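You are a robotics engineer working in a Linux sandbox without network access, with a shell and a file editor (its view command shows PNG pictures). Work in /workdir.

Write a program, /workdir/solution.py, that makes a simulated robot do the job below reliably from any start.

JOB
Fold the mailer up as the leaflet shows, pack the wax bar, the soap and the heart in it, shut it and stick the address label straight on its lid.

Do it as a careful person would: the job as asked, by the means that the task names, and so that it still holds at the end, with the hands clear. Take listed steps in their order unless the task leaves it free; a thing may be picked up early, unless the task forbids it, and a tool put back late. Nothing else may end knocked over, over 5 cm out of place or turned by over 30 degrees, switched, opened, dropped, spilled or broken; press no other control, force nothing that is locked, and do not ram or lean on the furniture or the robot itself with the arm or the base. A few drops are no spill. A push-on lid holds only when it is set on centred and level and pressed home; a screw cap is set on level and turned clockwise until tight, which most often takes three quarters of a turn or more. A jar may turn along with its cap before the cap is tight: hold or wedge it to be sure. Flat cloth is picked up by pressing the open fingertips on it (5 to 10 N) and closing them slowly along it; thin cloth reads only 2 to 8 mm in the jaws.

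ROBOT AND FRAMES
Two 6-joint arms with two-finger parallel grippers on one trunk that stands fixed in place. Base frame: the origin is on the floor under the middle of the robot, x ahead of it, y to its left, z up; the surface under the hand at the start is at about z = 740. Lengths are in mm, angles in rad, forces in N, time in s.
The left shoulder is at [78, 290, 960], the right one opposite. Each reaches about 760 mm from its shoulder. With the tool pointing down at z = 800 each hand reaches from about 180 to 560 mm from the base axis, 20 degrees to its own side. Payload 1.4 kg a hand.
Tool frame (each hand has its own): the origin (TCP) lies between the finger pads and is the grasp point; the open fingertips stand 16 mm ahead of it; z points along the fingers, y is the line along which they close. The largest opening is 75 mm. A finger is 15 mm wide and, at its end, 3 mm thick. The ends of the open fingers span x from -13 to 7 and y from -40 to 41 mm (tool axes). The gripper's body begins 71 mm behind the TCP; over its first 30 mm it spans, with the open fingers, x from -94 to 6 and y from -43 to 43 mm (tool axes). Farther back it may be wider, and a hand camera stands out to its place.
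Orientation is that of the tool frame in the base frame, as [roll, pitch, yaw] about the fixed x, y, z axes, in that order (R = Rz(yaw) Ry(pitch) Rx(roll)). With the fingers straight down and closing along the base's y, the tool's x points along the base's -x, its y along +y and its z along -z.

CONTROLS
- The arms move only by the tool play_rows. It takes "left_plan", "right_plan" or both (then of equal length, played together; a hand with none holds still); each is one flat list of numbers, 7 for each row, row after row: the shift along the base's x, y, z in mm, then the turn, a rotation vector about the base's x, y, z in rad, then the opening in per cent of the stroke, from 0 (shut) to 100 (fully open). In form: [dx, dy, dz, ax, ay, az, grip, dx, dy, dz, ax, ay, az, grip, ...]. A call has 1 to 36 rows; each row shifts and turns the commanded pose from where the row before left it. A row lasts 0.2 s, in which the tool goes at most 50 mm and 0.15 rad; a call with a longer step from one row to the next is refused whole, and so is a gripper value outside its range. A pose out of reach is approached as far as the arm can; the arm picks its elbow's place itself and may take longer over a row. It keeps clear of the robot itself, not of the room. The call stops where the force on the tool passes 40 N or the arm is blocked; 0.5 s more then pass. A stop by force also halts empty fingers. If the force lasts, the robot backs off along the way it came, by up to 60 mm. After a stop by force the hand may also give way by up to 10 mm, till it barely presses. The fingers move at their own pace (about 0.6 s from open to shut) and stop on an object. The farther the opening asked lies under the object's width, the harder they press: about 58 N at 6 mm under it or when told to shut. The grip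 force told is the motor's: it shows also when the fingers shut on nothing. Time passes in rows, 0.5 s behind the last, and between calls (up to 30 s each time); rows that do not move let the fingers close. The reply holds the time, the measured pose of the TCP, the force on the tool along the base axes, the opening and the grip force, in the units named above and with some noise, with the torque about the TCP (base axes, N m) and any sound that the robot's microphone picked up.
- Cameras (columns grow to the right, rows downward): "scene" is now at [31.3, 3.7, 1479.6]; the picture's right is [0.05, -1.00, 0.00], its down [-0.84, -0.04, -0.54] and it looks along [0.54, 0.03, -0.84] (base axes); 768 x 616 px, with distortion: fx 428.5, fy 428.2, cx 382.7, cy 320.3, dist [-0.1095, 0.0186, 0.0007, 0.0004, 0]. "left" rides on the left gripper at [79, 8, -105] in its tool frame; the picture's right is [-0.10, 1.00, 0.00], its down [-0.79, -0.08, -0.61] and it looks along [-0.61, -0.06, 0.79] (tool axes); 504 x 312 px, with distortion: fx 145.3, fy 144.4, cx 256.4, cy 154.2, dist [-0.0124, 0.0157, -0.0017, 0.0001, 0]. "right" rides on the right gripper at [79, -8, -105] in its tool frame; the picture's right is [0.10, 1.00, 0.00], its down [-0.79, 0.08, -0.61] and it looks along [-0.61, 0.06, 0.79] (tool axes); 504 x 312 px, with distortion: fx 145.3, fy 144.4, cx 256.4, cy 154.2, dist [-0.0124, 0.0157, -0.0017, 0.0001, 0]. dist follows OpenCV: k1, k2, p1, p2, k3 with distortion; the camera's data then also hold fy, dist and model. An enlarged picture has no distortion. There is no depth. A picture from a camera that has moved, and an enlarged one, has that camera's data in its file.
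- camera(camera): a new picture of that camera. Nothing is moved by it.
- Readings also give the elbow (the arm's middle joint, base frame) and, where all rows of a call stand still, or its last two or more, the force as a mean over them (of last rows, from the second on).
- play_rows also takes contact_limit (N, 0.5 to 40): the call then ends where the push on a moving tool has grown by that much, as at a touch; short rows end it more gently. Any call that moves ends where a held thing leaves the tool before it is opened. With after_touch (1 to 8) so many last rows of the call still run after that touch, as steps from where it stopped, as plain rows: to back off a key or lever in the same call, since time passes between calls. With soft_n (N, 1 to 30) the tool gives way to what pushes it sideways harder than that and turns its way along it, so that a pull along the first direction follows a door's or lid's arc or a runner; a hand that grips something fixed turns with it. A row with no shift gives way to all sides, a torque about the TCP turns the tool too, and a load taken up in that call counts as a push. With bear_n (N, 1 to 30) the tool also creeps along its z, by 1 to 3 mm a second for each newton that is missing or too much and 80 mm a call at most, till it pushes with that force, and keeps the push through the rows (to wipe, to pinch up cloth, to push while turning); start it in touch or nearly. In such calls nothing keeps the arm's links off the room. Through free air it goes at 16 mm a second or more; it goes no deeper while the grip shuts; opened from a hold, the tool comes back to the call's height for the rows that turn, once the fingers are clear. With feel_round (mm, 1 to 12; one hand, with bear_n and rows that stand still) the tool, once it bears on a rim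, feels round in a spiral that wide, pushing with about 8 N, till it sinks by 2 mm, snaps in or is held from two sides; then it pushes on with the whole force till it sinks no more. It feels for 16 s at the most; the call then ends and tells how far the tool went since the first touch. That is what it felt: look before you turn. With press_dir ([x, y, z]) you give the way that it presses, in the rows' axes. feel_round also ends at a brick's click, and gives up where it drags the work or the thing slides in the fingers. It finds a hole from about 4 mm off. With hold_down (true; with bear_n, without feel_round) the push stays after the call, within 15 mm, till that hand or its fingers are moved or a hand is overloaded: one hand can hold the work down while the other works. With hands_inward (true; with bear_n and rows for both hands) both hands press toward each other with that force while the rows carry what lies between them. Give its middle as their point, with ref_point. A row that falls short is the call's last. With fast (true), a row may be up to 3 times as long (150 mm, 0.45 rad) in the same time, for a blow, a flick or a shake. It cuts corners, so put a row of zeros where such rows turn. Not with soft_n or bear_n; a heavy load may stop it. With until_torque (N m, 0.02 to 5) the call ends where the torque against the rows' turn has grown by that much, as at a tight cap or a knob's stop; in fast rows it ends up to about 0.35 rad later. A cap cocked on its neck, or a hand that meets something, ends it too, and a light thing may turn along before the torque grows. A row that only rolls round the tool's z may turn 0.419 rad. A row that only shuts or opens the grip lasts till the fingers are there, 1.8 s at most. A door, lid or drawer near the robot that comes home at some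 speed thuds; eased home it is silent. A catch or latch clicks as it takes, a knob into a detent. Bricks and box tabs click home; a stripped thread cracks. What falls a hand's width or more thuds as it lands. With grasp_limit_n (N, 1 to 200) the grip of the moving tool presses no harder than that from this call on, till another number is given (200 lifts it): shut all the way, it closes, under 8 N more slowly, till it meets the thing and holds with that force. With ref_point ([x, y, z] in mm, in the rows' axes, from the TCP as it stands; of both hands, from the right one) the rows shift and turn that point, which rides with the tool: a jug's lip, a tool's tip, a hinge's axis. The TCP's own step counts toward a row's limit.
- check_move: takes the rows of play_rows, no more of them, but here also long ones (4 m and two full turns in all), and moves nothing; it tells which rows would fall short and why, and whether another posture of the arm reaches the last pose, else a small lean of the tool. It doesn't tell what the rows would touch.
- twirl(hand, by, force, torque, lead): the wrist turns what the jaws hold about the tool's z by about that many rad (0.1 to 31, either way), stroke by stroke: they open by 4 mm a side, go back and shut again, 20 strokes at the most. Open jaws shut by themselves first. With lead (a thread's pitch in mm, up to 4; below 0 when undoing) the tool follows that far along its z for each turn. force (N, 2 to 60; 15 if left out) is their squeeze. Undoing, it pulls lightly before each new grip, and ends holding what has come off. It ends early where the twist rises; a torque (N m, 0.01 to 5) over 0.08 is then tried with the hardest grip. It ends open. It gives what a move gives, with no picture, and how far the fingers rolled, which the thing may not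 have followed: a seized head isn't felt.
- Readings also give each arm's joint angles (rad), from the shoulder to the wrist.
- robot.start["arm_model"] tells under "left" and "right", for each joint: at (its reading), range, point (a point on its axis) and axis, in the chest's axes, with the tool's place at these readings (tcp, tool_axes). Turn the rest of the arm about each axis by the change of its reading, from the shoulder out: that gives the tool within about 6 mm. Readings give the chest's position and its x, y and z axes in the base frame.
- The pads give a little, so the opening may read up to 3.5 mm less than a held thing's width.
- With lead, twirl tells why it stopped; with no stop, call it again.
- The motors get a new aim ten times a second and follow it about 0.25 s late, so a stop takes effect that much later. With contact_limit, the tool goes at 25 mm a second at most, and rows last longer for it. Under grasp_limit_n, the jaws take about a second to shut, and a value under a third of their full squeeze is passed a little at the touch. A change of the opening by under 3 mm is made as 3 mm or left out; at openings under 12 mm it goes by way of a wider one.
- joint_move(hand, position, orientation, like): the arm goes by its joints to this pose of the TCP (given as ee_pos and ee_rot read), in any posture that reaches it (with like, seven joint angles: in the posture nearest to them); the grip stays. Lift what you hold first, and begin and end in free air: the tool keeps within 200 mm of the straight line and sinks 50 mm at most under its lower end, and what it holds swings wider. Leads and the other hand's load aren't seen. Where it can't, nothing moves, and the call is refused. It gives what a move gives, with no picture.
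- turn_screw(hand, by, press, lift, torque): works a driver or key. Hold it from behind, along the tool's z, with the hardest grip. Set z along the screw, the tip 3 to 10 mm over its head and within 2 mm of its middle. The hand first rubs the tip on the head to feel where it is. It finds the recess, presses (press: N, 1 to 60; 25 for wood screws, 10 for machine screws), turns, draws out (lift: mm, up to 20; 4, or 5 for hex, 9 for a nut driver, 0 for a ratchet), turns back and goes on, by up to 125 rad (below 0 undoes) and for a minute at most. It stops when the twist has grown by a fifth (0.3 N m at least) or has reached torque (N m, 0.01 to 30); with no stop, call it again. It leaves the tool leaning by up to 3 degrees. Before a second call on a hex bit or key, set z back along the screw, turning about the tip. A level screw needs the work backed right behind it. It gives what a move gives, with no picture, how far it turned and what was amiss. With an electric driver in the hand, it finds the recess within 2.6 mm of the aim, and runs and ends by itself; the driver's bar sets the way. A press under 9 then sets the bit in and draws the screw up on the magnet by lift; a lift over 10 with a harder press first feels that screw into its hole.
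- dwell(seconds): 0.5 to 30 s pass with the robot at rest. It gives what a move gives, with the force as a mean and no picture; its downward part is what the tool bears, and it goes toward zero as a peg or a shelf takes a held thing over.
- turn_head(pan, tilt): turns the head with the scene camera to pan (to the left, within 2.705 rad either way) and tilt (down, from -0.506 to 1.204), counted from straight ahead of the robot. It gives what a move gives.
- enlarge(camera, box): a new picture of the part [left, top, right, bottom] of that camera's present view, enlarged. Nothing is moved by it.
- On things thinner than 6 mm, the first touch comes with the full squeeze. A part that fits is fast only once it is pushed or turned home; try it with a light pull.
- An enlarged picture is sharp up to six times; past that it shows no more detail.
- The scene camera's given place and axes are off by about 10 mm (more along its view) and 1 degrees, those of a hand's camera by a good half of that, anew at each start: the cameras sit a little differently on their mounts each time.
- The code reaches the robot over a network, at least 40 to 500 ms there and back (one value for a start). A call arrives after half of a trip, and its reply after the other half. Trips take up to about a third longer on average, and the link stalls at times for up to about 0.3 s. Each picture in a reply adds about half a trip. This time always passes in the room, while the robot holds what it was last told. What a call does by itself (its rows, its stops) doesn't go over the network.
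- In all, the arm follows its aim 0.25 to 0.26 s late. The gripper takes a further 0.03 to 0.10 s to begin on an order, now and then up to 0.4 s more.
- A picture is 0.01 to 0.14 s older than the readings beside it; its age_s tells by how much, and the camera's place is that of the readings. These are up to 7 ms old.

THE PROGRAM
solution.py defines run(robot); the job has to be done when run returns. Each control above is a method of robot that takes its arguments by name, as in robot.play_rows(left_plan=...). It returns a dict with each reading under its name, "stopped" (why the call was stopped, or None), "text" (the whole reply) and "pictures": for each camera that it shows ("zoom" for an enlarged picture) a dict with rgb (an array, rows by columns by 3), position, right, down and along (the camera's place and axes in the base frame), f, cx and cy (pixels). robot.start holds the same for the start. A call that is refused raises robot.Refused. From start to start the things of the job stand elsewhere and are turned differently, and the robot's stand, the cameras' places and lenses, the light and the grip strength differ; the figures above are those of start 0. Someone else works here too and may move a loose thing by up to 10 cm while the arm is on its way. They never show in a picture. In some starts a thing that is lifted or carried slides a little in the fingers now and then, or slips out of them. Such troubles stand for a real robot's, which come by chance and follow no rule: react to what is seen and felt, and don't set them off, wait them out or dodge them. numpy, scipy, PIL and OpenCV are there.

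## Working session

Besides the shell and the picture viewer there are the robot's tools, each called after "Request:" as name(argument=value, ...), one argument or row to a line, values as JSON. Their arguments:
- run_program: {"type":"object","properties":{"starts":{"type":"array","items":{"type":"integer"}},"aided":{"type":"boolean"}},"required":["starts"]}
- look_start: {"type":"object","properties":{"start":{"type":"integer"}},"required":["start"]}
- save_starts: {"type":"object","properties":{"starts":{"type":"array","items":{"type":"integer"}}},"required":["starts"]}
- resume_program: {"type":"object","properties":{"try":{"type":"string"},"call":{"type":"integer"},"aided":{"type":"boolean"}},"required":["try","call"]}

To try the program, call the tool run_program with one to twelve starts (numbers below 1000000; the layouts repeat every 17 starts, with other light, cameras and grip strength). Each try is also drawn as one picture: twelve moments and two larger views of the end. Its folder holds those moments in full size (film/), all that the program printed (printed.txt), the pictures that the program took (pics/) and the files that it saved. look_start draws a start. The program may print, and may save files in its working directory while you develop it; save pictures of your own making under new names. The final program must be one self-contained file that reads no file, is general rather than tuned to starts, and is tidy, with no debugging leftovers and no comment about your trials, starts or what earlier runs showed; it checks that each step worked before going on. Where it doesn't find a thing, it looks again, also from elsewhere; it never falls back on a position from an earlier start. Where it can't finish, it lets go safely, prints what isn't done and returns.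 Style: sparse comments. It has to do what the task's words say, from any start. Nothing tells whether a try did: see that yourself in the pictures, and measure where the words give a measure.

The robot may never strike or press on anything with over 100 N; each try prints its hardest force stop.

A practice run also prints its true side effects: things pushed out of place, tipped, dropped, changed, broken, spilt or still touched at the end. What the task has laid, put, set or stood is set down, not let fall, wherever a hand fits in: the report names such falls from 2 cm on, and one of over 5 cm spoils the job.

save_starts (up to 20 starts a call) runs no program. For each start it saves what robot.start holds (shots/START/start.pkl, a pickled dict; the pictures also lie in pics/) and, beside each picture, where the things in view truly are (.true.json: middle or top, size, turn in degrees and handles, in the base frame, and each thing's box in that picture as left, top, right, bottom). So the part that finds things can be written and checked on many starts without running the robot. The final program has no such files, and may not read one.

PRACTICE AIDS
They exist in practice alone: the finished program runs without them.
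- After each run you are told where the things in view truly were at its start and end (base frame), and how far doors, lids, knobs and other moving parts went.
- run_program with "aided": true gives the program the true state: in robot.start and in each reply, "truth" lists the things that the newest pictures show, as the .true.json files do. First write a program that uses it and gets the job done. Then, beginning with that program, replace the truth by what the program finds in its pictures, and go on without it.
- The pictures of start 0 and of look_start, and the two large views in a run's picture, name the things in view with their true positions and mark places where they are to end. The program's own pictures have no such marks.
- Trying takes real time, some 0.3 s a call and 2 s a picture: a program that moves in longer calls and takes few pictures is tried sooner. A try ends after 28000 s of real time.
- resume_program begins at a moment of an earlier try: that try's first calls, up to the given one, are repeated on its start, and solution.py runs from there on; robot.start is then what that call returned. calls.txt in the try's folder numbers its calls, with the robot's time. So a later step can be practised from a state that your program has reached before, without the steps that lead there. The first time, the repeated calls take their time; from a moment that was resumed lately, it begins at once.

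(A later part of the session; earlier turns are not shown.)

```bash
cd /workdir && ls dev src dev/src_087 && wc -l src/* && cat dev/b.sh && cat dev/order.txt
```

```text
dev:
b.sh
basic.py
cal1.py
cal2.py
d1.py
d10.py
d11.py
d12.py
d13.py
d14.py
d2.py
d20.py
d3.py
d30.py
d31.py
d32.py
d33.py
d34.py
d4.py
d5.py
d6.py
d7.py
d8.py
d9.py
dev.py
dry.py
e1.py
e10.py
e11.py
e12.py
e13.py
e14.py
e15.py
e16.py
e17.py
e18.py
e19.py
e2.py
e20.py
e21.py
e22.py
e23.py
e24.py
e25.py
e26.py
e27.py
e28.py
e29.py
e3.py
e31.py
e32.py
e33.py
e4.py
e40.py
e41.py
e42.py
e43.py
e44.py
e45.py
e5.py
e6.py
e7.py
e8.py
e9.py
ed.py
f.sh
full.py
geo.py
half.py
l.sh
lib.py
looks.py
m.sh
mont.py
order.txt
p1.py
p10.py
p2.py
p3.py
p4.py
p5.py
p6.py
p7.py
p9.py
plan.py
poses.pkl
shadow.py
src_085
src_087
t1.py
t10.py
t11.py
t2.py
t20.py
t21.py
t3.py
t4.py
t5.py
t6.py
t7.py
t8.py
t9.py
t_kin.py
tidy.py
top.py
true_poses.json
v40.py
v41.py

dev/src_087:
bench.py
blank.py
calib.py
fold.py
goods.py
head.txt
kin.py
label.py
main.py
model.py
rig.py
shut.py
slide.py
track.py
vis0.py

src:
bench.py
blank.py
calib.py
fold.py
goods.py
head.txt
kin.py
label.py
main.py
model.py
rig.py
shut.py
slide.py
track.py
vis0.py
  178 src/bench.py
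   10 src/blank.py
   48 src/calib.py
  222 src/fold.py
  280 src/goods.py
    7 src/head.txt
  102 src/kin.py
  163 src/label.py
  232 src/main.py
  140 src/model.py
  274 src/rig.py
   95 src/shut.py
  120 src/slide.py
  148 src/track.py
  143 src/vis0.py
 2162 total
#!/bin/bash
cd /workdir; cat $(cat dev/order.txt) dev/dev.py "$@" > solution.py; python3 -m py_compile solution.py
src/kin.py
src/vis0.py
src/blank.py
src/rig.py
src/model.py
src/track.py
src/calib.py
src/slide.py
src/bench.py
src/fold.py
src/shut.py
src/goods.py
src/label.py
src/main.py
```

```bash
cd /workdir && cat dev/d13.py && cat dev/tidy.py
```

```text
exec(open('/workdir/dev/dry.py').read())
def log(*a):
    if a[0]=='go' and a[3]<0: print(a,end=' ')
def S(*a,**k): pass
Q=LS=keep=V=S
DEEP=False
Dry.catch_up=lambda s,h: None; Dry.reply={"stopped":None}
DryBench.look=lambda s,*a,**k: s.mailer.angle
only=sys.argv[1] if len(sys.argv)>1 else '.'
def T(name,place,A,hand,*fs):
    if not re.search(only,name): return
    b=bench(place,dict(A),edge=240,quiet=2 if len(sys.argv)<3 else True); b.turn_to(hand)
    for i,f in enumerate(fs):
        b.rig.worst={}; b.rig.ang={}; f(b); print(name,i,':',summary(b))
A={'front':78,'back':85,'left back ear':-26,'right back ear':-26}
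T('back',level(390,-10,0),{'back':10,'lid':10},R,lambda b:raise_back(b,156))
T('front',level(390,-10,0),A|{'front':0},R,lambda b:raise_front(b))
T('earsR',level(432,54,-24),A,R,lambda b:hold_at(b,level(400,45,-90),-58),fold_ears,lambda b:(b.park(R),release(b)))
A|={'right back ear':92,'right front ear':96,'back':74}
T('earsL',level(400,45,-90),A,L,lambda b:hold_at(b,level(385,0,-90),-58),fold_ears,lambda b:(b.park(L),release(b)))
A|={'left back ear':92,'left front ear':96,'back':71}
def half(b): b.mailer=b.mailer.bent({b.name('outer'):50,b.name('top'):49,b.name('inner'):4,'back':85})
def done(b): b.mailer=b.mailer.bent({b.name('outer'):89,b.name('top'):90,b.name('inner'):90,'back':89})
T('wallL',level(385,0,-90),A,L,lambda b:hold_at(b,level(400,0,-90),-20),stand_back,lambda b:(raise_side(b),half(b),b.park(L)),lambda b:(roll_side(b),done(b),b.park(L),release(b)),seat_side)
A|={'left outer':90,'left top':90,'left inner':90,'back':88,'front':88}
T('wallR',level(400,0,-90),A,R,lambda b:hold_at(b,level(400,150,-90),-20),lambda b:(raise_side(b),half(b),b.park(R),move_to(b,level(400,60,-90))),lambda b:(roll_side(b),done(b),b.park(R),release(b)),seat_side)
A|={'right outer':90,'right top':90,'right inner':90}
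T('tuck',level(400,60,-90),A,R,lambda b:hold_at(b,level(435,95,-90),-45,10,-46),fold_tuck,lambda b:b.park(R))
A|={'tuck':48,'lid':2}
T('wingR',level(435,95,-90),A,R,lambda b:hold_at(b,level(390,50,-90),-45,10,-46),fold_wing,lambda b:(b.park(R),release(b)))
A|={'right wing':90}
T('wingL',level(390,50,-90),A,L,lambda b:hold_at(b,level(380,-45,-90),-45,10,-46),fold_wing,lambda b:(b.park(L),b.carry(R,PACKING),release(b)))
A|={'left wing':88,'lid':0}
def pick(b,name,place,grip,width,lean,tilt):
    low=grasp_pose(place@grip,lean,tilt); b.rig.way[L]=Way(shifted(low,38*Z),width); return low
T('pack',PACKING,A,L,*[lambda b,n=n,x=x:pack_good(b,n,x,{n:level(470,462,20)}) for n,x in (('wax bar',-35),('soap',33),('heart',-3))],lambda b:make_room(b,-3,47),lambda b:draw_in(b,61,vec(-8,0,0)),lambda b:draw_in(b,-62,vec(8,0,0)),lambda b:draw_in(b,-52,vec(0,16,0)),lambda b:draw_in(b,55,vec(-8,12,0)),lead_lid,press_lid)
# src/*.py without the debugging calls -> the final program (argv[1], default solution.py)
import ast,re,sys,os
os.chdir('/workdir')
DEBUG={'Q','S','V','LS','keep','log','show','low_room'}
HEADS={'kin':'Geometry and kinematics','vis0':'Pictures and the flat blank','rig':'Arms and cameras','model':'Models of the mailer and the arms',
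       'track':'Finding the folded mailer','calib':'Calibration','slide':'Sliding the flat blank','bench':'Working on the mailer','fold':'Walls and ears',
       'shut':'Lid','goods':'Goods','label':'Label','main':'The job'}
def debug(n):
    if isinstance(n,ast.Expr) and isinstance(n.value,ast.Call) and isinstance(n.value.func,ast.Name): return n.value.func.id in DEBUG
    return isinstance(n,ast.If) and not n.orelse and (ast.unparse(n.test)=='DEEP' or all(map(debug,n.body)))
def strip(s):
    while True:
        hits=[n for n in ast.walk(ast.parse(s)) if debug(n)]
        if not hits: return s
        n=hits[0]; lines=s.split('\n'); assert n.lineno==n.end_lineno,lines[n.lineno-1]
        l=lines[n.lineno-1]; a,z=l[:n.col_offset],l[n.end_col_offset:]
        l=a.rstrip('; ')+z if a.strip() else a+z.lstrip('; ')
        lines[n.lineno-1:n.lineno]=[l] if l.strip() else []
        s='\n'.join(lines)
out=open('src/head.txt').read()
for f in open('dev/order.txt').read().split():
    s=strip(open(f).read()); name=os.path.basename(f)[:-3]
    if name=='kin':
        imports,s=s.split('\n\nL, R =',1); out+=imports; s='L, R ='+s
    out=out.rstrip('\n')+'\n\n\n'+(f'# ---- {HEADS[name]} ----\n\n' if name in HEADS else '')+s.strip('\n')+'\n'
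def fold_line(l,stack):
    """stack: columns of the brackets that are open at the line's start"""
    if len(l)<=120: return [l]
    st=list(stack); cands=[]; q=None
    for i,ch in enumerate(l):
        if q: q=None if ch==q else q; continue
        if ch in '"\'': q=ch
        elif ch in '([{': st.append(i+1)
        elif ch in ')]}': st.pop()
        elif ch==' ' and st and l[:i].strip() and i<=120:
            rank=0 if re.match(r' (for|if) ',l[i:]) else 1 if l[i-1]==',' else 2 if re.match(r' (and|or|[+*&@]) ',l[i:]) else None
            if rank is not None and st[-1]+len(l)-i-1<=120: cands.append((len(st),rank,-i,list(st)))
    if not cands: return [l]
    _,_,i,st=min(cands)
    return [l[:-i]]+fold_line(' '*st[-1]+l[-i+1:],st)
def rewrap(s):
    import tokenize,io
    opens={}; st=[]; row=0
    for t in tokenize.generate_tokens(io.StringIO(s).readline):
        if t.start[0]>row: row=t.start[0]; opens[row]=list(st)
        if t.type==tokenize.OP and t.string in '([{': st.append(t.end[1])
        if t.type==tokenize.OP and t.string in ')]}': st.pop()
    new='\n'.join(x for i,l in enumerate(s.split('\n')) for x in fold_line(l,opens.get(i+1,[])))
    assert ast.dump(ast.parse(new))==ast.dump(ast.parse(s)); return new
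out=re.sub(r'\n{4,}','\n\n\n',rewrap(out))
open(sys.argv[1] if len(sys.argv)>1 else 'solution.py','w').write(out)
tree=ast.parse(out)
words=re.findall(r'\w+',out)
for n in ast.walk(tree):
    if isinstance(n,(ast.FunctionDef,ast.ClassDef)) and words.count(n.name)<2 and n.name not in('run','__init__'): print('unused',n.name)
    if isinstance(n,ast.FunctionDef):
        loads={m.id for m in ast.walk(n) if isinstance(m,ast.Name) and isinstance(m.ctx,ast.Load)}
        stores={m.id for m in ast.walk(n) if isinstance(m,ast.Name) and isinstance(m.ctx,ast.Store)}|{a.arg for a in n.args.args}
        if stores-loads-{'_','self'}: print('unread in',n.name,stores-loads-{'_','self'})
for n in tree.body:
    if isinstance(n,ast.Assign):
        for m in ast.walk(n):
            if isinstance(m,ast.Name) and isinstance(m.ctx,ast.Store) and words.count(m.id)<2: print('unused',m.id)
import builtins
known={m.id for m in ast.walk(tree) if isinstance(m,ast.Name) and isinstance(m.ctx,ast.Store)}|{n.name for n in ast.walk(tree) if isinstance(n,(ast.FunctionDef,ast.ClassDef,ast.ExceptHandler))}|{a.arg for a in ast.walk(tree) if isinstance(a,ast.arg)}|{a.asname or a.name for a in ast.walk(tree) if isinstance(a,ast.alias)}|set(dir(builtins))
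print('undefined',{m.id for m in ast.walk(tree) if isinstance(m,ast.Name)}-known)
L=out.split('\n'); print(len(L),'lines;',sum(len(l)>120 for l in L),'over 120;',sum(len(l)>130 for l in L),'over 130;',sum(len(l)>140 for l in L),'over 140')
```

```bash
cd /workdir && python3 dev/tidy.py /tmp/t.py && sed -n 1,560p /tmp/t.py
```

```text
undefined set()
2194 lines; 0 over 120; 0 over 130; 0 over 140
"""Folds the mailer, packs the wax bar, the soap and the heart, shuts the lid and sticks the label on.

The cameras and arms are first calibrated on the flat blank. A hinged model of the mailer, fitted to the
pictures, then places every move and checks every step. Lengths are in mm, forces in N and, unless they
are joint angles, angles in degrees.
"""

import itertools
import math
import re

import cv2
import numpy as np
from scipy import ndimage, optimize, spatial
from scipy.spatial.transform import Rotation


# ---- Geometry and kinematics ----

L, R = "left", "right"
HANDS = (L, R)
SIDE = {L: 1.0, R: -1.0}
OTHER = {L: R, R: L}
X, Y, Z = np.eye(3)
DOWN = np.diag([-1.0, 1.0, -1.0])


def vec(*a):
    return np.array(a, float)


def unit(v):
    return np.asarray(v, float) / np.linalg.norm(v)


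def rot(v):
    return cv2.Rodrigues(np.asarray(v, float))[0]


def rotvec(m):
    return Rotation.from_matrix(m).as_rotvec()


def turn(axis, deg):
    return rot(np.asarray(axis, float) * math.radians(deg))


def pose(p, r=None):
    t = np.eye(4)
    t[:3, 3] = p
    if r is not None:
        t[:3, :3] = r
    return t


def inv(t):
    return pose(-t[:3, :3].T @ t[:3, 3], t[:3, :3].T)


def apply(t, p):
    return np.asarray(p, float) @ t[:3, :3].T + t[:3, 3]


def nudge(v):
    return pose(v[:3], rot(v[3:6]))


def wrap(deg):
    return (deg + 180.0) % 360.0 - 180.0


Q_REF = vec(0, 0, math.pi / 2, math.pi / 2, math.pi / 2, 0)
Q_MIN = vec(-2.583, -1.535, 0.035, -1.535, 0.035, -2.059)
Q_MAX = vec(3.019, 2.059, 3.054, 1.535, 3.106, 2.059)


def chain(hand, q):
    """Tool pose, joint points and joint axes for the six joint angles."""
    s = SIDE[hand]
    y = 300.0 * s
    points = vec((60, y, 919), (80, y, 960), (80, y, 1224), (325, y, 1284), (325, y, 1210), (325, y, 1174.7))
    axes = vec(-s * Z, Y, Y, Y, s * X, s * Z)
    t = np.eye(4)
    for j in range(6):
        r = rot(axes[j] * (q[j] - Q_REF[j]))
        step = pose(points[j] - r @ points[j], r)
        points[j], axes[j] = apply(t, points[j]), t[:3, :3] @ axes[j]
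        t = t @ step
    return t @ pose((281, y, 1043.7), DOWN), points, axes


def solve_arm(hand, t):
    """Joint angles for a tool pose, and the least distance to a joint limit (below 0: out of reach)."""
    s = SIDE[hand]
    w = apply(t, (-44, 0, -166.3)) - vec(60, 300 * s, 960)
    az = math.atan2(w[1], w[0])
    r = rot(-az * Z) @ t[:3, :3]
    side = math.asin(np.clip(r[1, 2], -1, 1))
    pitch = math.atan2(-r[0, 2], -r[2, 2])
    m = (rot(pitch * Y) @ rot(side * X)).T @ r @ DOWN
    roll = math.atan2(m[1, 0], m[0, 0])
    u = math.hypot(w[0], w[1]) - 20 + 74 * math.sin(pitch)
    v = w[2] + 74 * math.cos(pitch)
    a, b, d = 264.0, math.hypot(245, 60), math.hypot(u, v)
    c = (a * a + b * b - d * d) / (2 * a * b)
    inner = math.acos(np.clip(c, -1, 1))
    q2 = math.atan2(u, v) - math.asin(np.clip(b * math.sin(inner) / d, -1, 1))
    q3 = math.pi / 2 + math.pi / 2 + math.atan2(60, 245) - inner
    q4 = math.pi / 2 + pitch - q2 - (q3 - math.pi / 2)
    q = vec(-s * az, q2, q3, q4, math.pi / 2 + s * side, s * roll)
    room = min((q - Q_MIN).min(), (Q_MAX - q).min(), (a + b - d) / 100)
    return q, room


# ---- Pictures and the flat blank ----

TABLE = 740.0
CARD = 2.7


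class View:
    """A picture with its camera's lens and pose."""

    def __init__(self, pic):
        self.rgb = np.ascontiguousarray(pic["rgb"])
        self.h, self.w = self.rgb.shape[:2]
        self.f = vec(pic["f"], pic.get("fy", pic["f"]))
        self.c = vec(pic["cx"], pic["cy"])
        self.dist = np.asarray(pic.get("dist", np.zeros(5)), float)
        axes = np.array([pic["right"], pic["down"], pic["along"]], float).T
        self.given = pose(pic["position"], Rotation.from_matrix(axes).as_matrix())
        self.pose = self.given
        r, g, b = np.moveaxis(self.rgb.astype(np.float32), -1, 0)
        self.tint = (g + b) / 2 - r
        self.hue = self.tint / (r + g + b + 30)
        self.teal = (self.tint > 0.17 * (g + r) + 4) & (g > 0.8 * b)
        self.wood = (r - b > 0.17 * (r + b) + 6) & (g > 0.6 * r) & (r > 45)

    def project(self, points, at=None):
        v = apply(inv(self.pose if at is None else at), points)
        n = v[..., :2] / np.maximum(v[..., 2:], 1.0)
        x, y = n[..., 0], n[..., 1]
        k1, k2, p1, p2, _ = self.dist
        r2 = np.minimum(x * x + y * y, 6.0)
        k = 1 + k1 * r2 + k2 * r2 * r2
        bent = np.stack([x * k + 2 * p1 * x * y + p2 * (r2 + 2 * x * x),
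                         y * k + p1 * (r2 + 2 * y * y) + 2 * p2 * x * y], -1)
        return np.where(v[..., 2:] > 5, bent * self.f + self.c, -1e4)

    def rays(self, uv):
        k = vec((self.f[0], 0, self.c[0]), (0, self.f[1], self.c[1]), (0, 0, 1))
        n = cv2.undistortPoints(np.asarray(uv, float).reshape(-1, 1, 2), k, self.dist)[:, 0]
        return np.column_stack([n, np.ones(len(n))]) @ self.pose[:3, :3].T

    def on_level(self, uv, z):
        d = self.rays(uv)
        return self.pose[:3, 3] + d * ((z - self.pose[2, 3]) / d[:, 2:])

    def sample(self, image, uv, outside=0.0):
        uv = np.asarray(uv, np.float32)
        flat = uv.reshape(-1, 2)
        n = len(flat)
        flat = np.concatenate([flat, np.zeros((-n % 512, 2), np.float32)]).reshape(-1, 512, 2)
        out = cv2.remap(np.asarray(image, np.float32), flat, None, cv2.INTER_LINEAR, borderValue=(outside,) * 4)
        return out.reshape(-1, *image.shape[2:])[:n].reshape(*uv.shape[:-1], *image.shape[2:])

    def inside(self, uv, margin=2):
        return ((uv >= margin) & (uv <= vec(self.w, self.h) - 1 - margin)).all(-1)


def level(x, y, yaw, z=TABLE):
    return pose((x, y, z), turn(Z, yaw))


def yaw_of(t):
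    return math.degrees(math.atan2(t[1, 0], t[0, 0]))


def along_polygon(poly, spacing, margin=2.0):
    """Points along a polygon's sides with each side's direction."""
    points, tangents = [], []
    for a, b in zip(poly, np.roll(poly, -1, 0)):
        length = np.linalg.norm(b - a)
        if length > 2 * margin + 1:
            n = max(1, int((length - 2 * margin) / spacing))
            for s in margin + (np.arange(n) + 0.5) * (length - 2 * margin) / n:
                points.append(a + (b - a) * s / length)
                tangents.append((b - a) / length)
    return np.array(points), np.array(tangents)


def flat_outline(half):
    return np.concatenate([half, half[::-1] * (-1, 1)])


def stencil(outline, yaw, cell, k, shift=0.0):
    """The turned and shifted outline, filled in on a grid that reaches k cells to each side."""
    corners = (outline @ turn(Z, yaw)[:2, :2].T + shift) / cell + k
    return np.float32(cv2.fillPoly(np.zeros((2 * k + 1,) * 2, np.uint8), [np.int32(corners[:, ::-1] * 16)], 1, shift=4))


def find_flat_blank(view):
    """Coarse pose of the flat blank from its colour."""
    cell = 4.0
    xs, ys = np.meshgrid(np.arange(-120, 1100, cell), np.arange(-800, 800, cell), indexing="ij")
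    grid = np.stack([xs, ys, 0 * xs + TABLE + CARD], -1)
    vote = view.sample(view.teal.astype(np.float32) - view.wood, view.project(grid))
    best, k = (-1e9,), 80
    for yaw in range(0, 360, 3):
        shape = stencil(OUTLINE, yaw, cell, k)
        score = cv2.matchTemplate(vote, shape, cv2.TM_CCORR) / shape.sum()
        i, j = np.unravel_index(score.argmax(), score.shape)
        best = max(best, (score[i, j], xs[i + k, 0], ys[0, j + k], yaw))
    return level(*best[1:])


def find_edges(view, points, outward, reach):
    """Where the card's colour ends near each point, looking outward: pixels, normals and which were found."""
    uv = view.project(points)
    side = view.project(points + np.cross(Z, outward)) - uv
    normal = side[:, ::-1] * (1, -1) / (np.linalg.norm(side, axis=1, keepdims=True) + 1e-9)
    normal *= np.sign(((view.project(points + outward) - uv) * normal).sum(1, keepdims=True))
    s = np.arange(-reach - 3, reach + 3.01, 0.5)
    line = uv[:, None] + s[None, :, None] * normal[:, None]
    tint = ndimage.gaussian_filter1d(view.sample(view.tint, line), 1.2, axis=1)
    teal, wood = view.sample(view.teal, line), view.sample(view.wood, line)
    drop = tint[:, :-2] - tint[:, 2:]
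    k = 6 + (drop[:, 5:-5] * (1 - 0.3 * np.abs(s[6:-6]) / reach)).argmax(1)
    i = np.arange(len(k))
    a, b, c = drop[i, k - 2], drop[i, k - 1], drop[i, k]
    offset = s[k] + 0.5 * np.clip(0.5 * (a - c) / np.minimum(a - 2 * b + c, -1e-6), -1, 1)
    beyond = np.minimum(k[:, None] + np.arange(3, 12), len(s) - 1)
    ok = (teal[i, k - 5] > 0.5) & (wood[i[:, None], beyond].max(1) > 0.5) & (b > 4)
    ok &= view.inside(line[i, k - 6]) & view.inside(line[i, k + 6])
    return uv + offset[:, None] * normal, normal, ok


def locate_camera(view, blank, reaches):
    """Moves the view's pose until the flat blank's outline fits. Gives how many edges fit and their usual miss."""
    rim, along = (np.pad(p, ((0, 0), (0, 1))) for p in along_polygon(OUTLINE, 5.0))
    points, outward = apply(blank, rim + CARD * Z), np.cross(along, Z) @ blank[:3, :3].T
    start, x = view.pose, np.zeros(6)
    scale = vec(1, 1, 1, 0.01, 0.01, 0.01)
    for reach in reaches:
        uv, normal, ok = find_edges(view, points, outward, reach)
        if ok.sum() < 20:
            view.pose = start
            return 0, math.inf

        def error(x):
            e = ((view.project(points[ok], start @ nudge(x * scale)) - uv[ok]) * normal[ok]).sum(1)
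            return np.concatenate([e, x * reach * 0.01])

        fit = optimize.least_squares(error, x, loss="cauchy", f_scale=reach / 5, max_nfev=15)
        x = fit.x
        view.pose = start @ nudge(x * scale)
    misses = np.abs(fit.fun[:-6])
    return (misses < 1).sum(), np.median(misses)


# Half of the flat mailer in its own frame: x to its right, y toward the lid, origin in the middle of the floor.
HALF = vec((10, -121.3), (95, -121.3), (95, -119.5), (124, -117.5), (149.5, -104), (149.5, -66), (146.5, -63),
           (96, -63), (96, -59), (105, -60.1), (161.3, -60.1), (161.3, -56), (229, -53), (229, 53), (161.3, 56),
           (161.3, 60.1), (105, 60.1), (96, 59), (96, 63), (146.5, 63), (149.5, 66), (149.5, 104), (124, 117.5),
           (95, 119.5), (95, 122), (88, 124), (97, 126.6), (106.5, 131), (115, 138), (123, 146), (132.2, 158.6),
           (141, 173.8), (141, 211), (87.5, 230), (87.5, 237), (82.5, 237), (82.2, 272), (80.2, 281), (75, 288),
           (68, 292), (59, 293.5))
OUTLINE = flat_outline(HALF)


# ---- Arms and cameras ----

# Hand poses are those of the fingertips' end, 16 mm ahead of the TCP.
TIP = pose((0, 0, 16.0))
DEG = math.pi / 180
PARK = {h: pose((240, 450 * SIDE[h], 960), turn(Z, 35 * SIDE[h]) @ DOWN) for h in HANDS}


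class Failed(Exception):
    pass


def expect(good, otherwise):
    if not good:
        raise Failed(otherwise)


def frame(z, y):
    z = unit(z)
    y = unit(y - z * np.dot(y, z))
    return np.column_stack([np.cross(y, z), y, z])


def blend(a, b, s):
    return pose(a[:3, 3] * (1 - s) + b[:3, 3] * s, rot(rotvec(b[:3, :3] @ a[:3, :3].T) * s) @ a[:3, :3])


def shifted(t, d):
    return pose(t[:3, 3] + d, t[:3, :3])


class Arm:
    """One arm's true kinematics: joint offsets, sag, the base's and the camera's mounting."""

    SPREAD = vec(1, 2, 2, 5, 2, 1.5, 25, 6, 10, 1, 1, 1, 5, 5, 5, 0.7, 0.7, 0.7, 0.1, 0.1, 0.3, 0.5)
    EXPECTED = np.concatenate([np.zeros(18), (0.03, -0.05, 0.5, 1.0)])

    def __init__(self, hand):
        self.hand = hand
        self.x = self.EXPECTED.copy()
        self.mount = None
        self.shots = []
        self.tip_ray = None

    def load(self, q):
        t, p, a = chain(self.hand, q)
        masses = ((1.2, (p[1] + p[2]) / 2), (1.0, (p[2] + p[3]) / 2), (0.45, p[4]), (0.4, p[5]),
                  (0.7, apply(t, (-40, 0, -90))))
        m, c = vec(*[m for m, _ in masses]), vec(*[c for _, c in masses])
        return vec(*[9.81e-3 * np.cross(m[j - 1:] @ (c[j - 1:] - p[j]), -Z) @ a[j] for j in range(1, 5)])

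    def base(self, x):
        foot = pose((60, 300 * SIDE[self.hand], 919))
        return foot @ nudge(np.concatenate([x[6:9], x[9:12] * DEG])) @ inv(foot)

    def slack(self, x, load):
        return (x[:6] + np.concatenate([[0], x[18:22] * load, [0]])) * DEG

    def tip(self, q, x=None, load=None):
        x = self.x if x is None else x
        return self.base(x) @ chain(self.hand, q + self.slack(x, self.load(q) if load is None else load))[0] @ TIP

    def lens(self, x=None):
        x = self.x if x is None else x
        return self.mount @ nudge(np.concatenate([x[12:15], x[15:18] * DEG]))

    def joints(self, t):
        """Joint readings that put the fingertips at t, and the room left to the joints' limits."""
        q, room = solve_arm(self.hand, inv(self.base(self.x)) @ t @ inv(TIP))
        q = q - self.slack(self.x, self.load(q))
        return q, min(room + 0.1 if room > -0.1 and q[2] > 0.25 else room, (q - Q_MIN).min(), (Q_MAX - q).min())

    def nearest(self, t):
        return np.clip(self.joints(t)[0], Q_MIN + 0.02, Q_MAX - 0.02)

    def lever(self, q):
        """Joint torques in N m for each newton that the fingertips exert."""
        t, p, a = chain(self.hand, q)
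        return np.cross(a, (t @ TIP)[:3, 3] - p) / 1000

    def fit(self):
        def error(x):
            lens, out = self.lens(x), [0.5 * (x - self.EXPECTED) / self.SPREAD]
            for q, load, seen in self.shots:
                t, s = self.tip(q, x, load), seen @ inv(lens)
                out += [t[:3, 3] - s[:3, 3], cv2.Rodrigues(t[:3, :3] @ s[:3, :3].T)[0].ravel() * 3 / DEG]
            if self.tip_ray is not None:
                v = apply(inv(lens), (5.5, 0, 0))
                out.append((v[:2] - self.tip_ray * v[2]) * (3, 1))
            return np.concatenate(out)

        fit = optimize.least_squares(error, self.x, loss="soft_l1", x_scale=self.SPREAD, max_nfev=12)
        self.x = fit.x
        return np.linalg.norm(fit.fun[22:22 + 6 * len(self.shots)].reshape(-1, 6), axis=1)


class Way:
    """A point on a hand's path: the fingertips' pose, the gap of the jaws and the force to exert."""

    def __init__(self, t=None, gap=None, force=(0, 0, 0)):
        self.t, self.gap, self.force = t, gap, np.asarray(force, float)

    def after(self, last):
        return Way(last.t if self.t is None else self.t, last.gap if self.gap is None else self.gap, self.force)

    def toward(self, other, s):
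        return Way(blend(self.t, other.t, s), self.gap * (1 - s) + other.gap * s,
                   self.force * (1 - s) + other.force * s)


class Rig:
    """Moves both hands to true poses and takes pictures whose cameras are placed truly."""

    GAIN = vec(80, 80, 80, 10, 10, 10)
    FLEX = vec(0, 0.03, 0.03, 0.7, 0.9, 0.9) * DEG
    STICTION = vec(0.2, 0.3, 0.3, 0.22, 0.2, 0.2) * DEG
    STRIDE = vec(0.09, 0.1, 0.1, 0.12, 0.12, 0.13)

    def __init__(self, robot):
        self.robot = robot
        self.reply = robot.start
        self.arm = {h: Arm(h) for h in HANDS}
        self.way, self.sent, self.aim, self.lead = {}, {}, {}, {}
        self.scene_fix = np.eye(4)
        self.scene = None
        self.clicked = False
        for h in HANDS:
            self.rest(h, self.width(h))
            self.arm[h].mount = inv(self.reading(h) @ TIP) @ View(robot.start["pictures"][h]).given

    def rest(self, hand, gap):
        self.way[hand], self.sent[hand] = Way(self.at(hand), gap), self.reading(hand)
        self.aim[hand], self.lead[hand] = self.joints(hand), np.zeros(6)

    def reading(self, hand):
        return pose(self.reply[hand + "_ee_pos"], Rotation.from_euler("xyz", self.reply[hand + "_ee_rot"]).as_matrix())

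    def joints(self, hand):
        return solve_arm(hand, self.reading(hand))[0]

    def at(self, hand):
        q = self.joints(hand)
        return self.arm[hand].tip(q - self.FLEX * self.GAIN * (self.aim.get(hand, q) - q))

    def tip(self, hand):
        return self.at(hand)[:3, 3]

    def width(self, hand):
        return self.reply[hand + "_grip_width"]

    def force(self, hand):
        """What the fingertips exert, from how far the joints trail their aim."""
        q = self.joints(hand)
        return np.linalg.lstsq(self.arm[hand].lever(q) / self.GAIN[:, None], self.aim[hand] - q, rcond=None)[0]

    def legs(self, paths):
        paths = {h: p if isinstance(p, list) else [p] for h, p in paths.items() if p is not None}
        here = {h: self.way[h] for h in paths}
        for i in range(max(map(len, paths.values()))):
            ways = {h: p[min(i, len(p) - 1)] for h, p in paths.items()}
            there = {h: (w if isinstance(w, Way) else Way(w)).after(here[h]) for h, w in ways.items()}
            yield here, there
            here = there

    def move(self, paths, step=30.0, **options):
        """Goes straight from point to point of each hand's path, by step mm a row. Tells whether it got to the end."""
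        rows = []
        for here, there in self.legs(paths):
            n = max(max(np.linalg.norm(b.t[:3, 3] - here[h].t[:3, 3]) / step,
                        np.linalg.norm(b.force - here[h].force) / 3,
                        np.linalg.norm(rotvec(b.t[:3, :3] @ here[h].t[:3, :3].T)) / min(0.13, 0.03 + 0.007 * step))
                    for h, b in there.items())
            n = max(1, math.ceil(n - 1e-6))
            for s in np.arange(1, n + 1) / n:
                rows.append({h: here[h].toward(b, s) for h, b in there.items()})
        return self.play(rows, **options)

    def travel(self, paths, **options):
        """Goes through free air from point to point by the joints, so that every pose on the way can be reached."""
        rows = []
        for here, there in self.legs(paths):
            ends = {h: [self.arm[h].nearest(w[h].t) for w in (here, there)] for h in here}
            n = math.ceil(max(np.abs((b - a) / self.STRIDE).max() for a, b in ends.values()) + 1e-6)
            for s in np.arange(1, n + 1) / n:
                rows.append({h: Way(self.arm[h].tip(a + (b - a) * s), there[h].gap) for h, (a, b) in ends.items()})
        return self.play(rows, **options)

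    def play(self, rows, holding=False, **options):
        """Plays the rows. Card that yields in the jaws is told as a loss too: that ends the rows only when holding."""
        hands, steps = list(rows[0]), []
        sent, aim, lead = dict(self.sent), dict(self.aim), dict(self.lead)
        for number, row in enumerate(rows):
            last, d = dict(sent), {}
            for h, way in row.items():
                q = self.arm[h].joints(way.t)[0]
                q = q + self.arm[h].lever(q) @ way.force * (1 / self.GAIN + self.FLEX)
                q = np.clip(q, Q_MIN + 0.015, Q_MAX - 0.015)
                aim[h], lead[h] = q, np.clip(lead[h] + 2 * (q - aim[h]), -self.STICTION, self.STICTION)
                sent[h] = chain(h, q + lead[h])[0]
                d[h] = np.concatenate([sent[h][:3, 3] - last[h][:3, 3], rotvec(sent[h][:3, :3] @ last[h][:3, :3].T)])
            n = math.ceil(max(max(np.linalg.norm(v[:3]) / 49, np.linalg.norm(v[3:]) / 0.147, 1e-3) for v in d.values()))
            steps += [(number, {h: (d[h] / n, row[h], blend(last[h], sent[h], (k + 1) / n), aim[h], lead[h])
                                for h in hands}) for k in range(n)]
        for i in range(0, len(steps), 36):
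            numbers, part = zip(*steps[i:i + 36])
            plans = {h + "_plan": [float(v) for s in part for v in (*s[h][0], np.clip(s[h][1].gap / 0.75, 0, 100))]
                     for h in hands}
            self.ask("play_rows", **plans, **options)
            for h in hands:
                _, self.way[h], self.sent[h], self.aim[h], self.lead[h] = part[-1][h]
            stopped = self.reply["stopped"] or ""
            if stopped or "out of reach" in self.reply["text"]:
                # A stop also takes the push from the hand that has no rows.
                pushing = {h: w for h, w in self.way.items() if stopped and h not in hands and w.force.any()}
                for h in HANDS if stopped else hands:
                    self.rest(h, self.way[h].gap)
                if pushing:
                    self.move(pushing)
                at = re.search(r"in row (\d+)", stopped)
                if holding or not at or "left the tool" not in stopped:
                    return False
                done = numbers[min(int(at[1]), len(numbers)) - 1] + 1
                return self.play(rows[done:] or rows[-1:], len(rows) == 1, **options)
        return True

    def settle(self, hand, target, within=1.0, tries=3):
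        """Shifts the aim until the fingertips are at the target."""
        for _ in range(tries):
            miss = target - self.tip(hand)
            if np.linalg.norm(miss) < within:
                break
            way = self.way[hand]
            self.move({hand: Way(shifted(way.t, 0.8 * miss), force=way.force)})

    def catch_up(self, hand):
        """Rows are relative: where a hand in free air is far from its aim, sends it there by its joints."""
        aim = self.sent[hand]
        if np.linalg.norm(self.reading(hand)[:3, 3] - aim[:3, 3]) > 11:
            orientation = Rotation.from_matrix(aim[:3, :3]).as_euler("xyz")
            self.ask("joint_move", hand=hand, position=aim[:3, 3].tolist(), orientation=orientation.tolist())

    def ask(self, control, **arguments):
        reply = getattr(self.robot, control)(**arguments)
        self.clicked |= "click" in reply["text"]
        if "left_ee_pos" in reply:
            self.reply = reply
        return reply

    def grip(self, hand, gap, **options):
        self.move({hand: Way(gap=gap, force=self.way[hand].force)}, **options)

    def scene_view(self):
        self.scene = View(self.ask("camera", camera="scene")["pictures"]["scene"])
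        self.scene.pose = self.scene.given @ self.scene_fix
        return self.scene

    def close_up(self, point, radius):
        s = self.scene
        uv = s.project(point)
        half = radius * s.f[0] / np.linalg.norm(point - s.pose[:3, 3]) * vec(1, s.h / s.w)
        box = np.clip(np.concatenate([uv - half, uv + half]), 0, (s.w, s.h, s.w, s.h))
        view = View(self.ask("enlarge", camera="scene", box=[int(v) for v in box])["pictures"]["zoom"])
        view.pose = s.pose
        return view

    def hand_view(self, hand, box=None):
        if box is None:
            view = View(self.ask("camera", camera=hand)["pictures"][hand])
        else:
            view = View(self.ask("enlarge", camera=hand, box=box)["pictures"]["zoom"])
        view.pose = self.at(hand) @ self.arm[hand].lens()
        return view

    def look_at(self, point):
        d = point - vec(30, 0, 1480)
        pan, tilt = math.atan2(d[1], d[0]), math.atan2(-d[2], math.hypot(d[0], d[1]))
        self.ask("turn_head", pan=pan, tilt=min(tilt, 1.2))
        return self.scene_view()


# ---- Models of the mailer and the arms ----

class Panel:
    """A stiff piece of the mailer, with its crease, in the flat blank's coordinates."""

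    def __init__(self, parent, hinge, out, corners):
        self.parent = parent
        c = vec(*corners)
        self.corners = c if cv2.contourArea(np.float32(c), True) > 0 else c[::-1]
        # The crease's frame: x runs out along the flat panel, y along the crease, z up.
```

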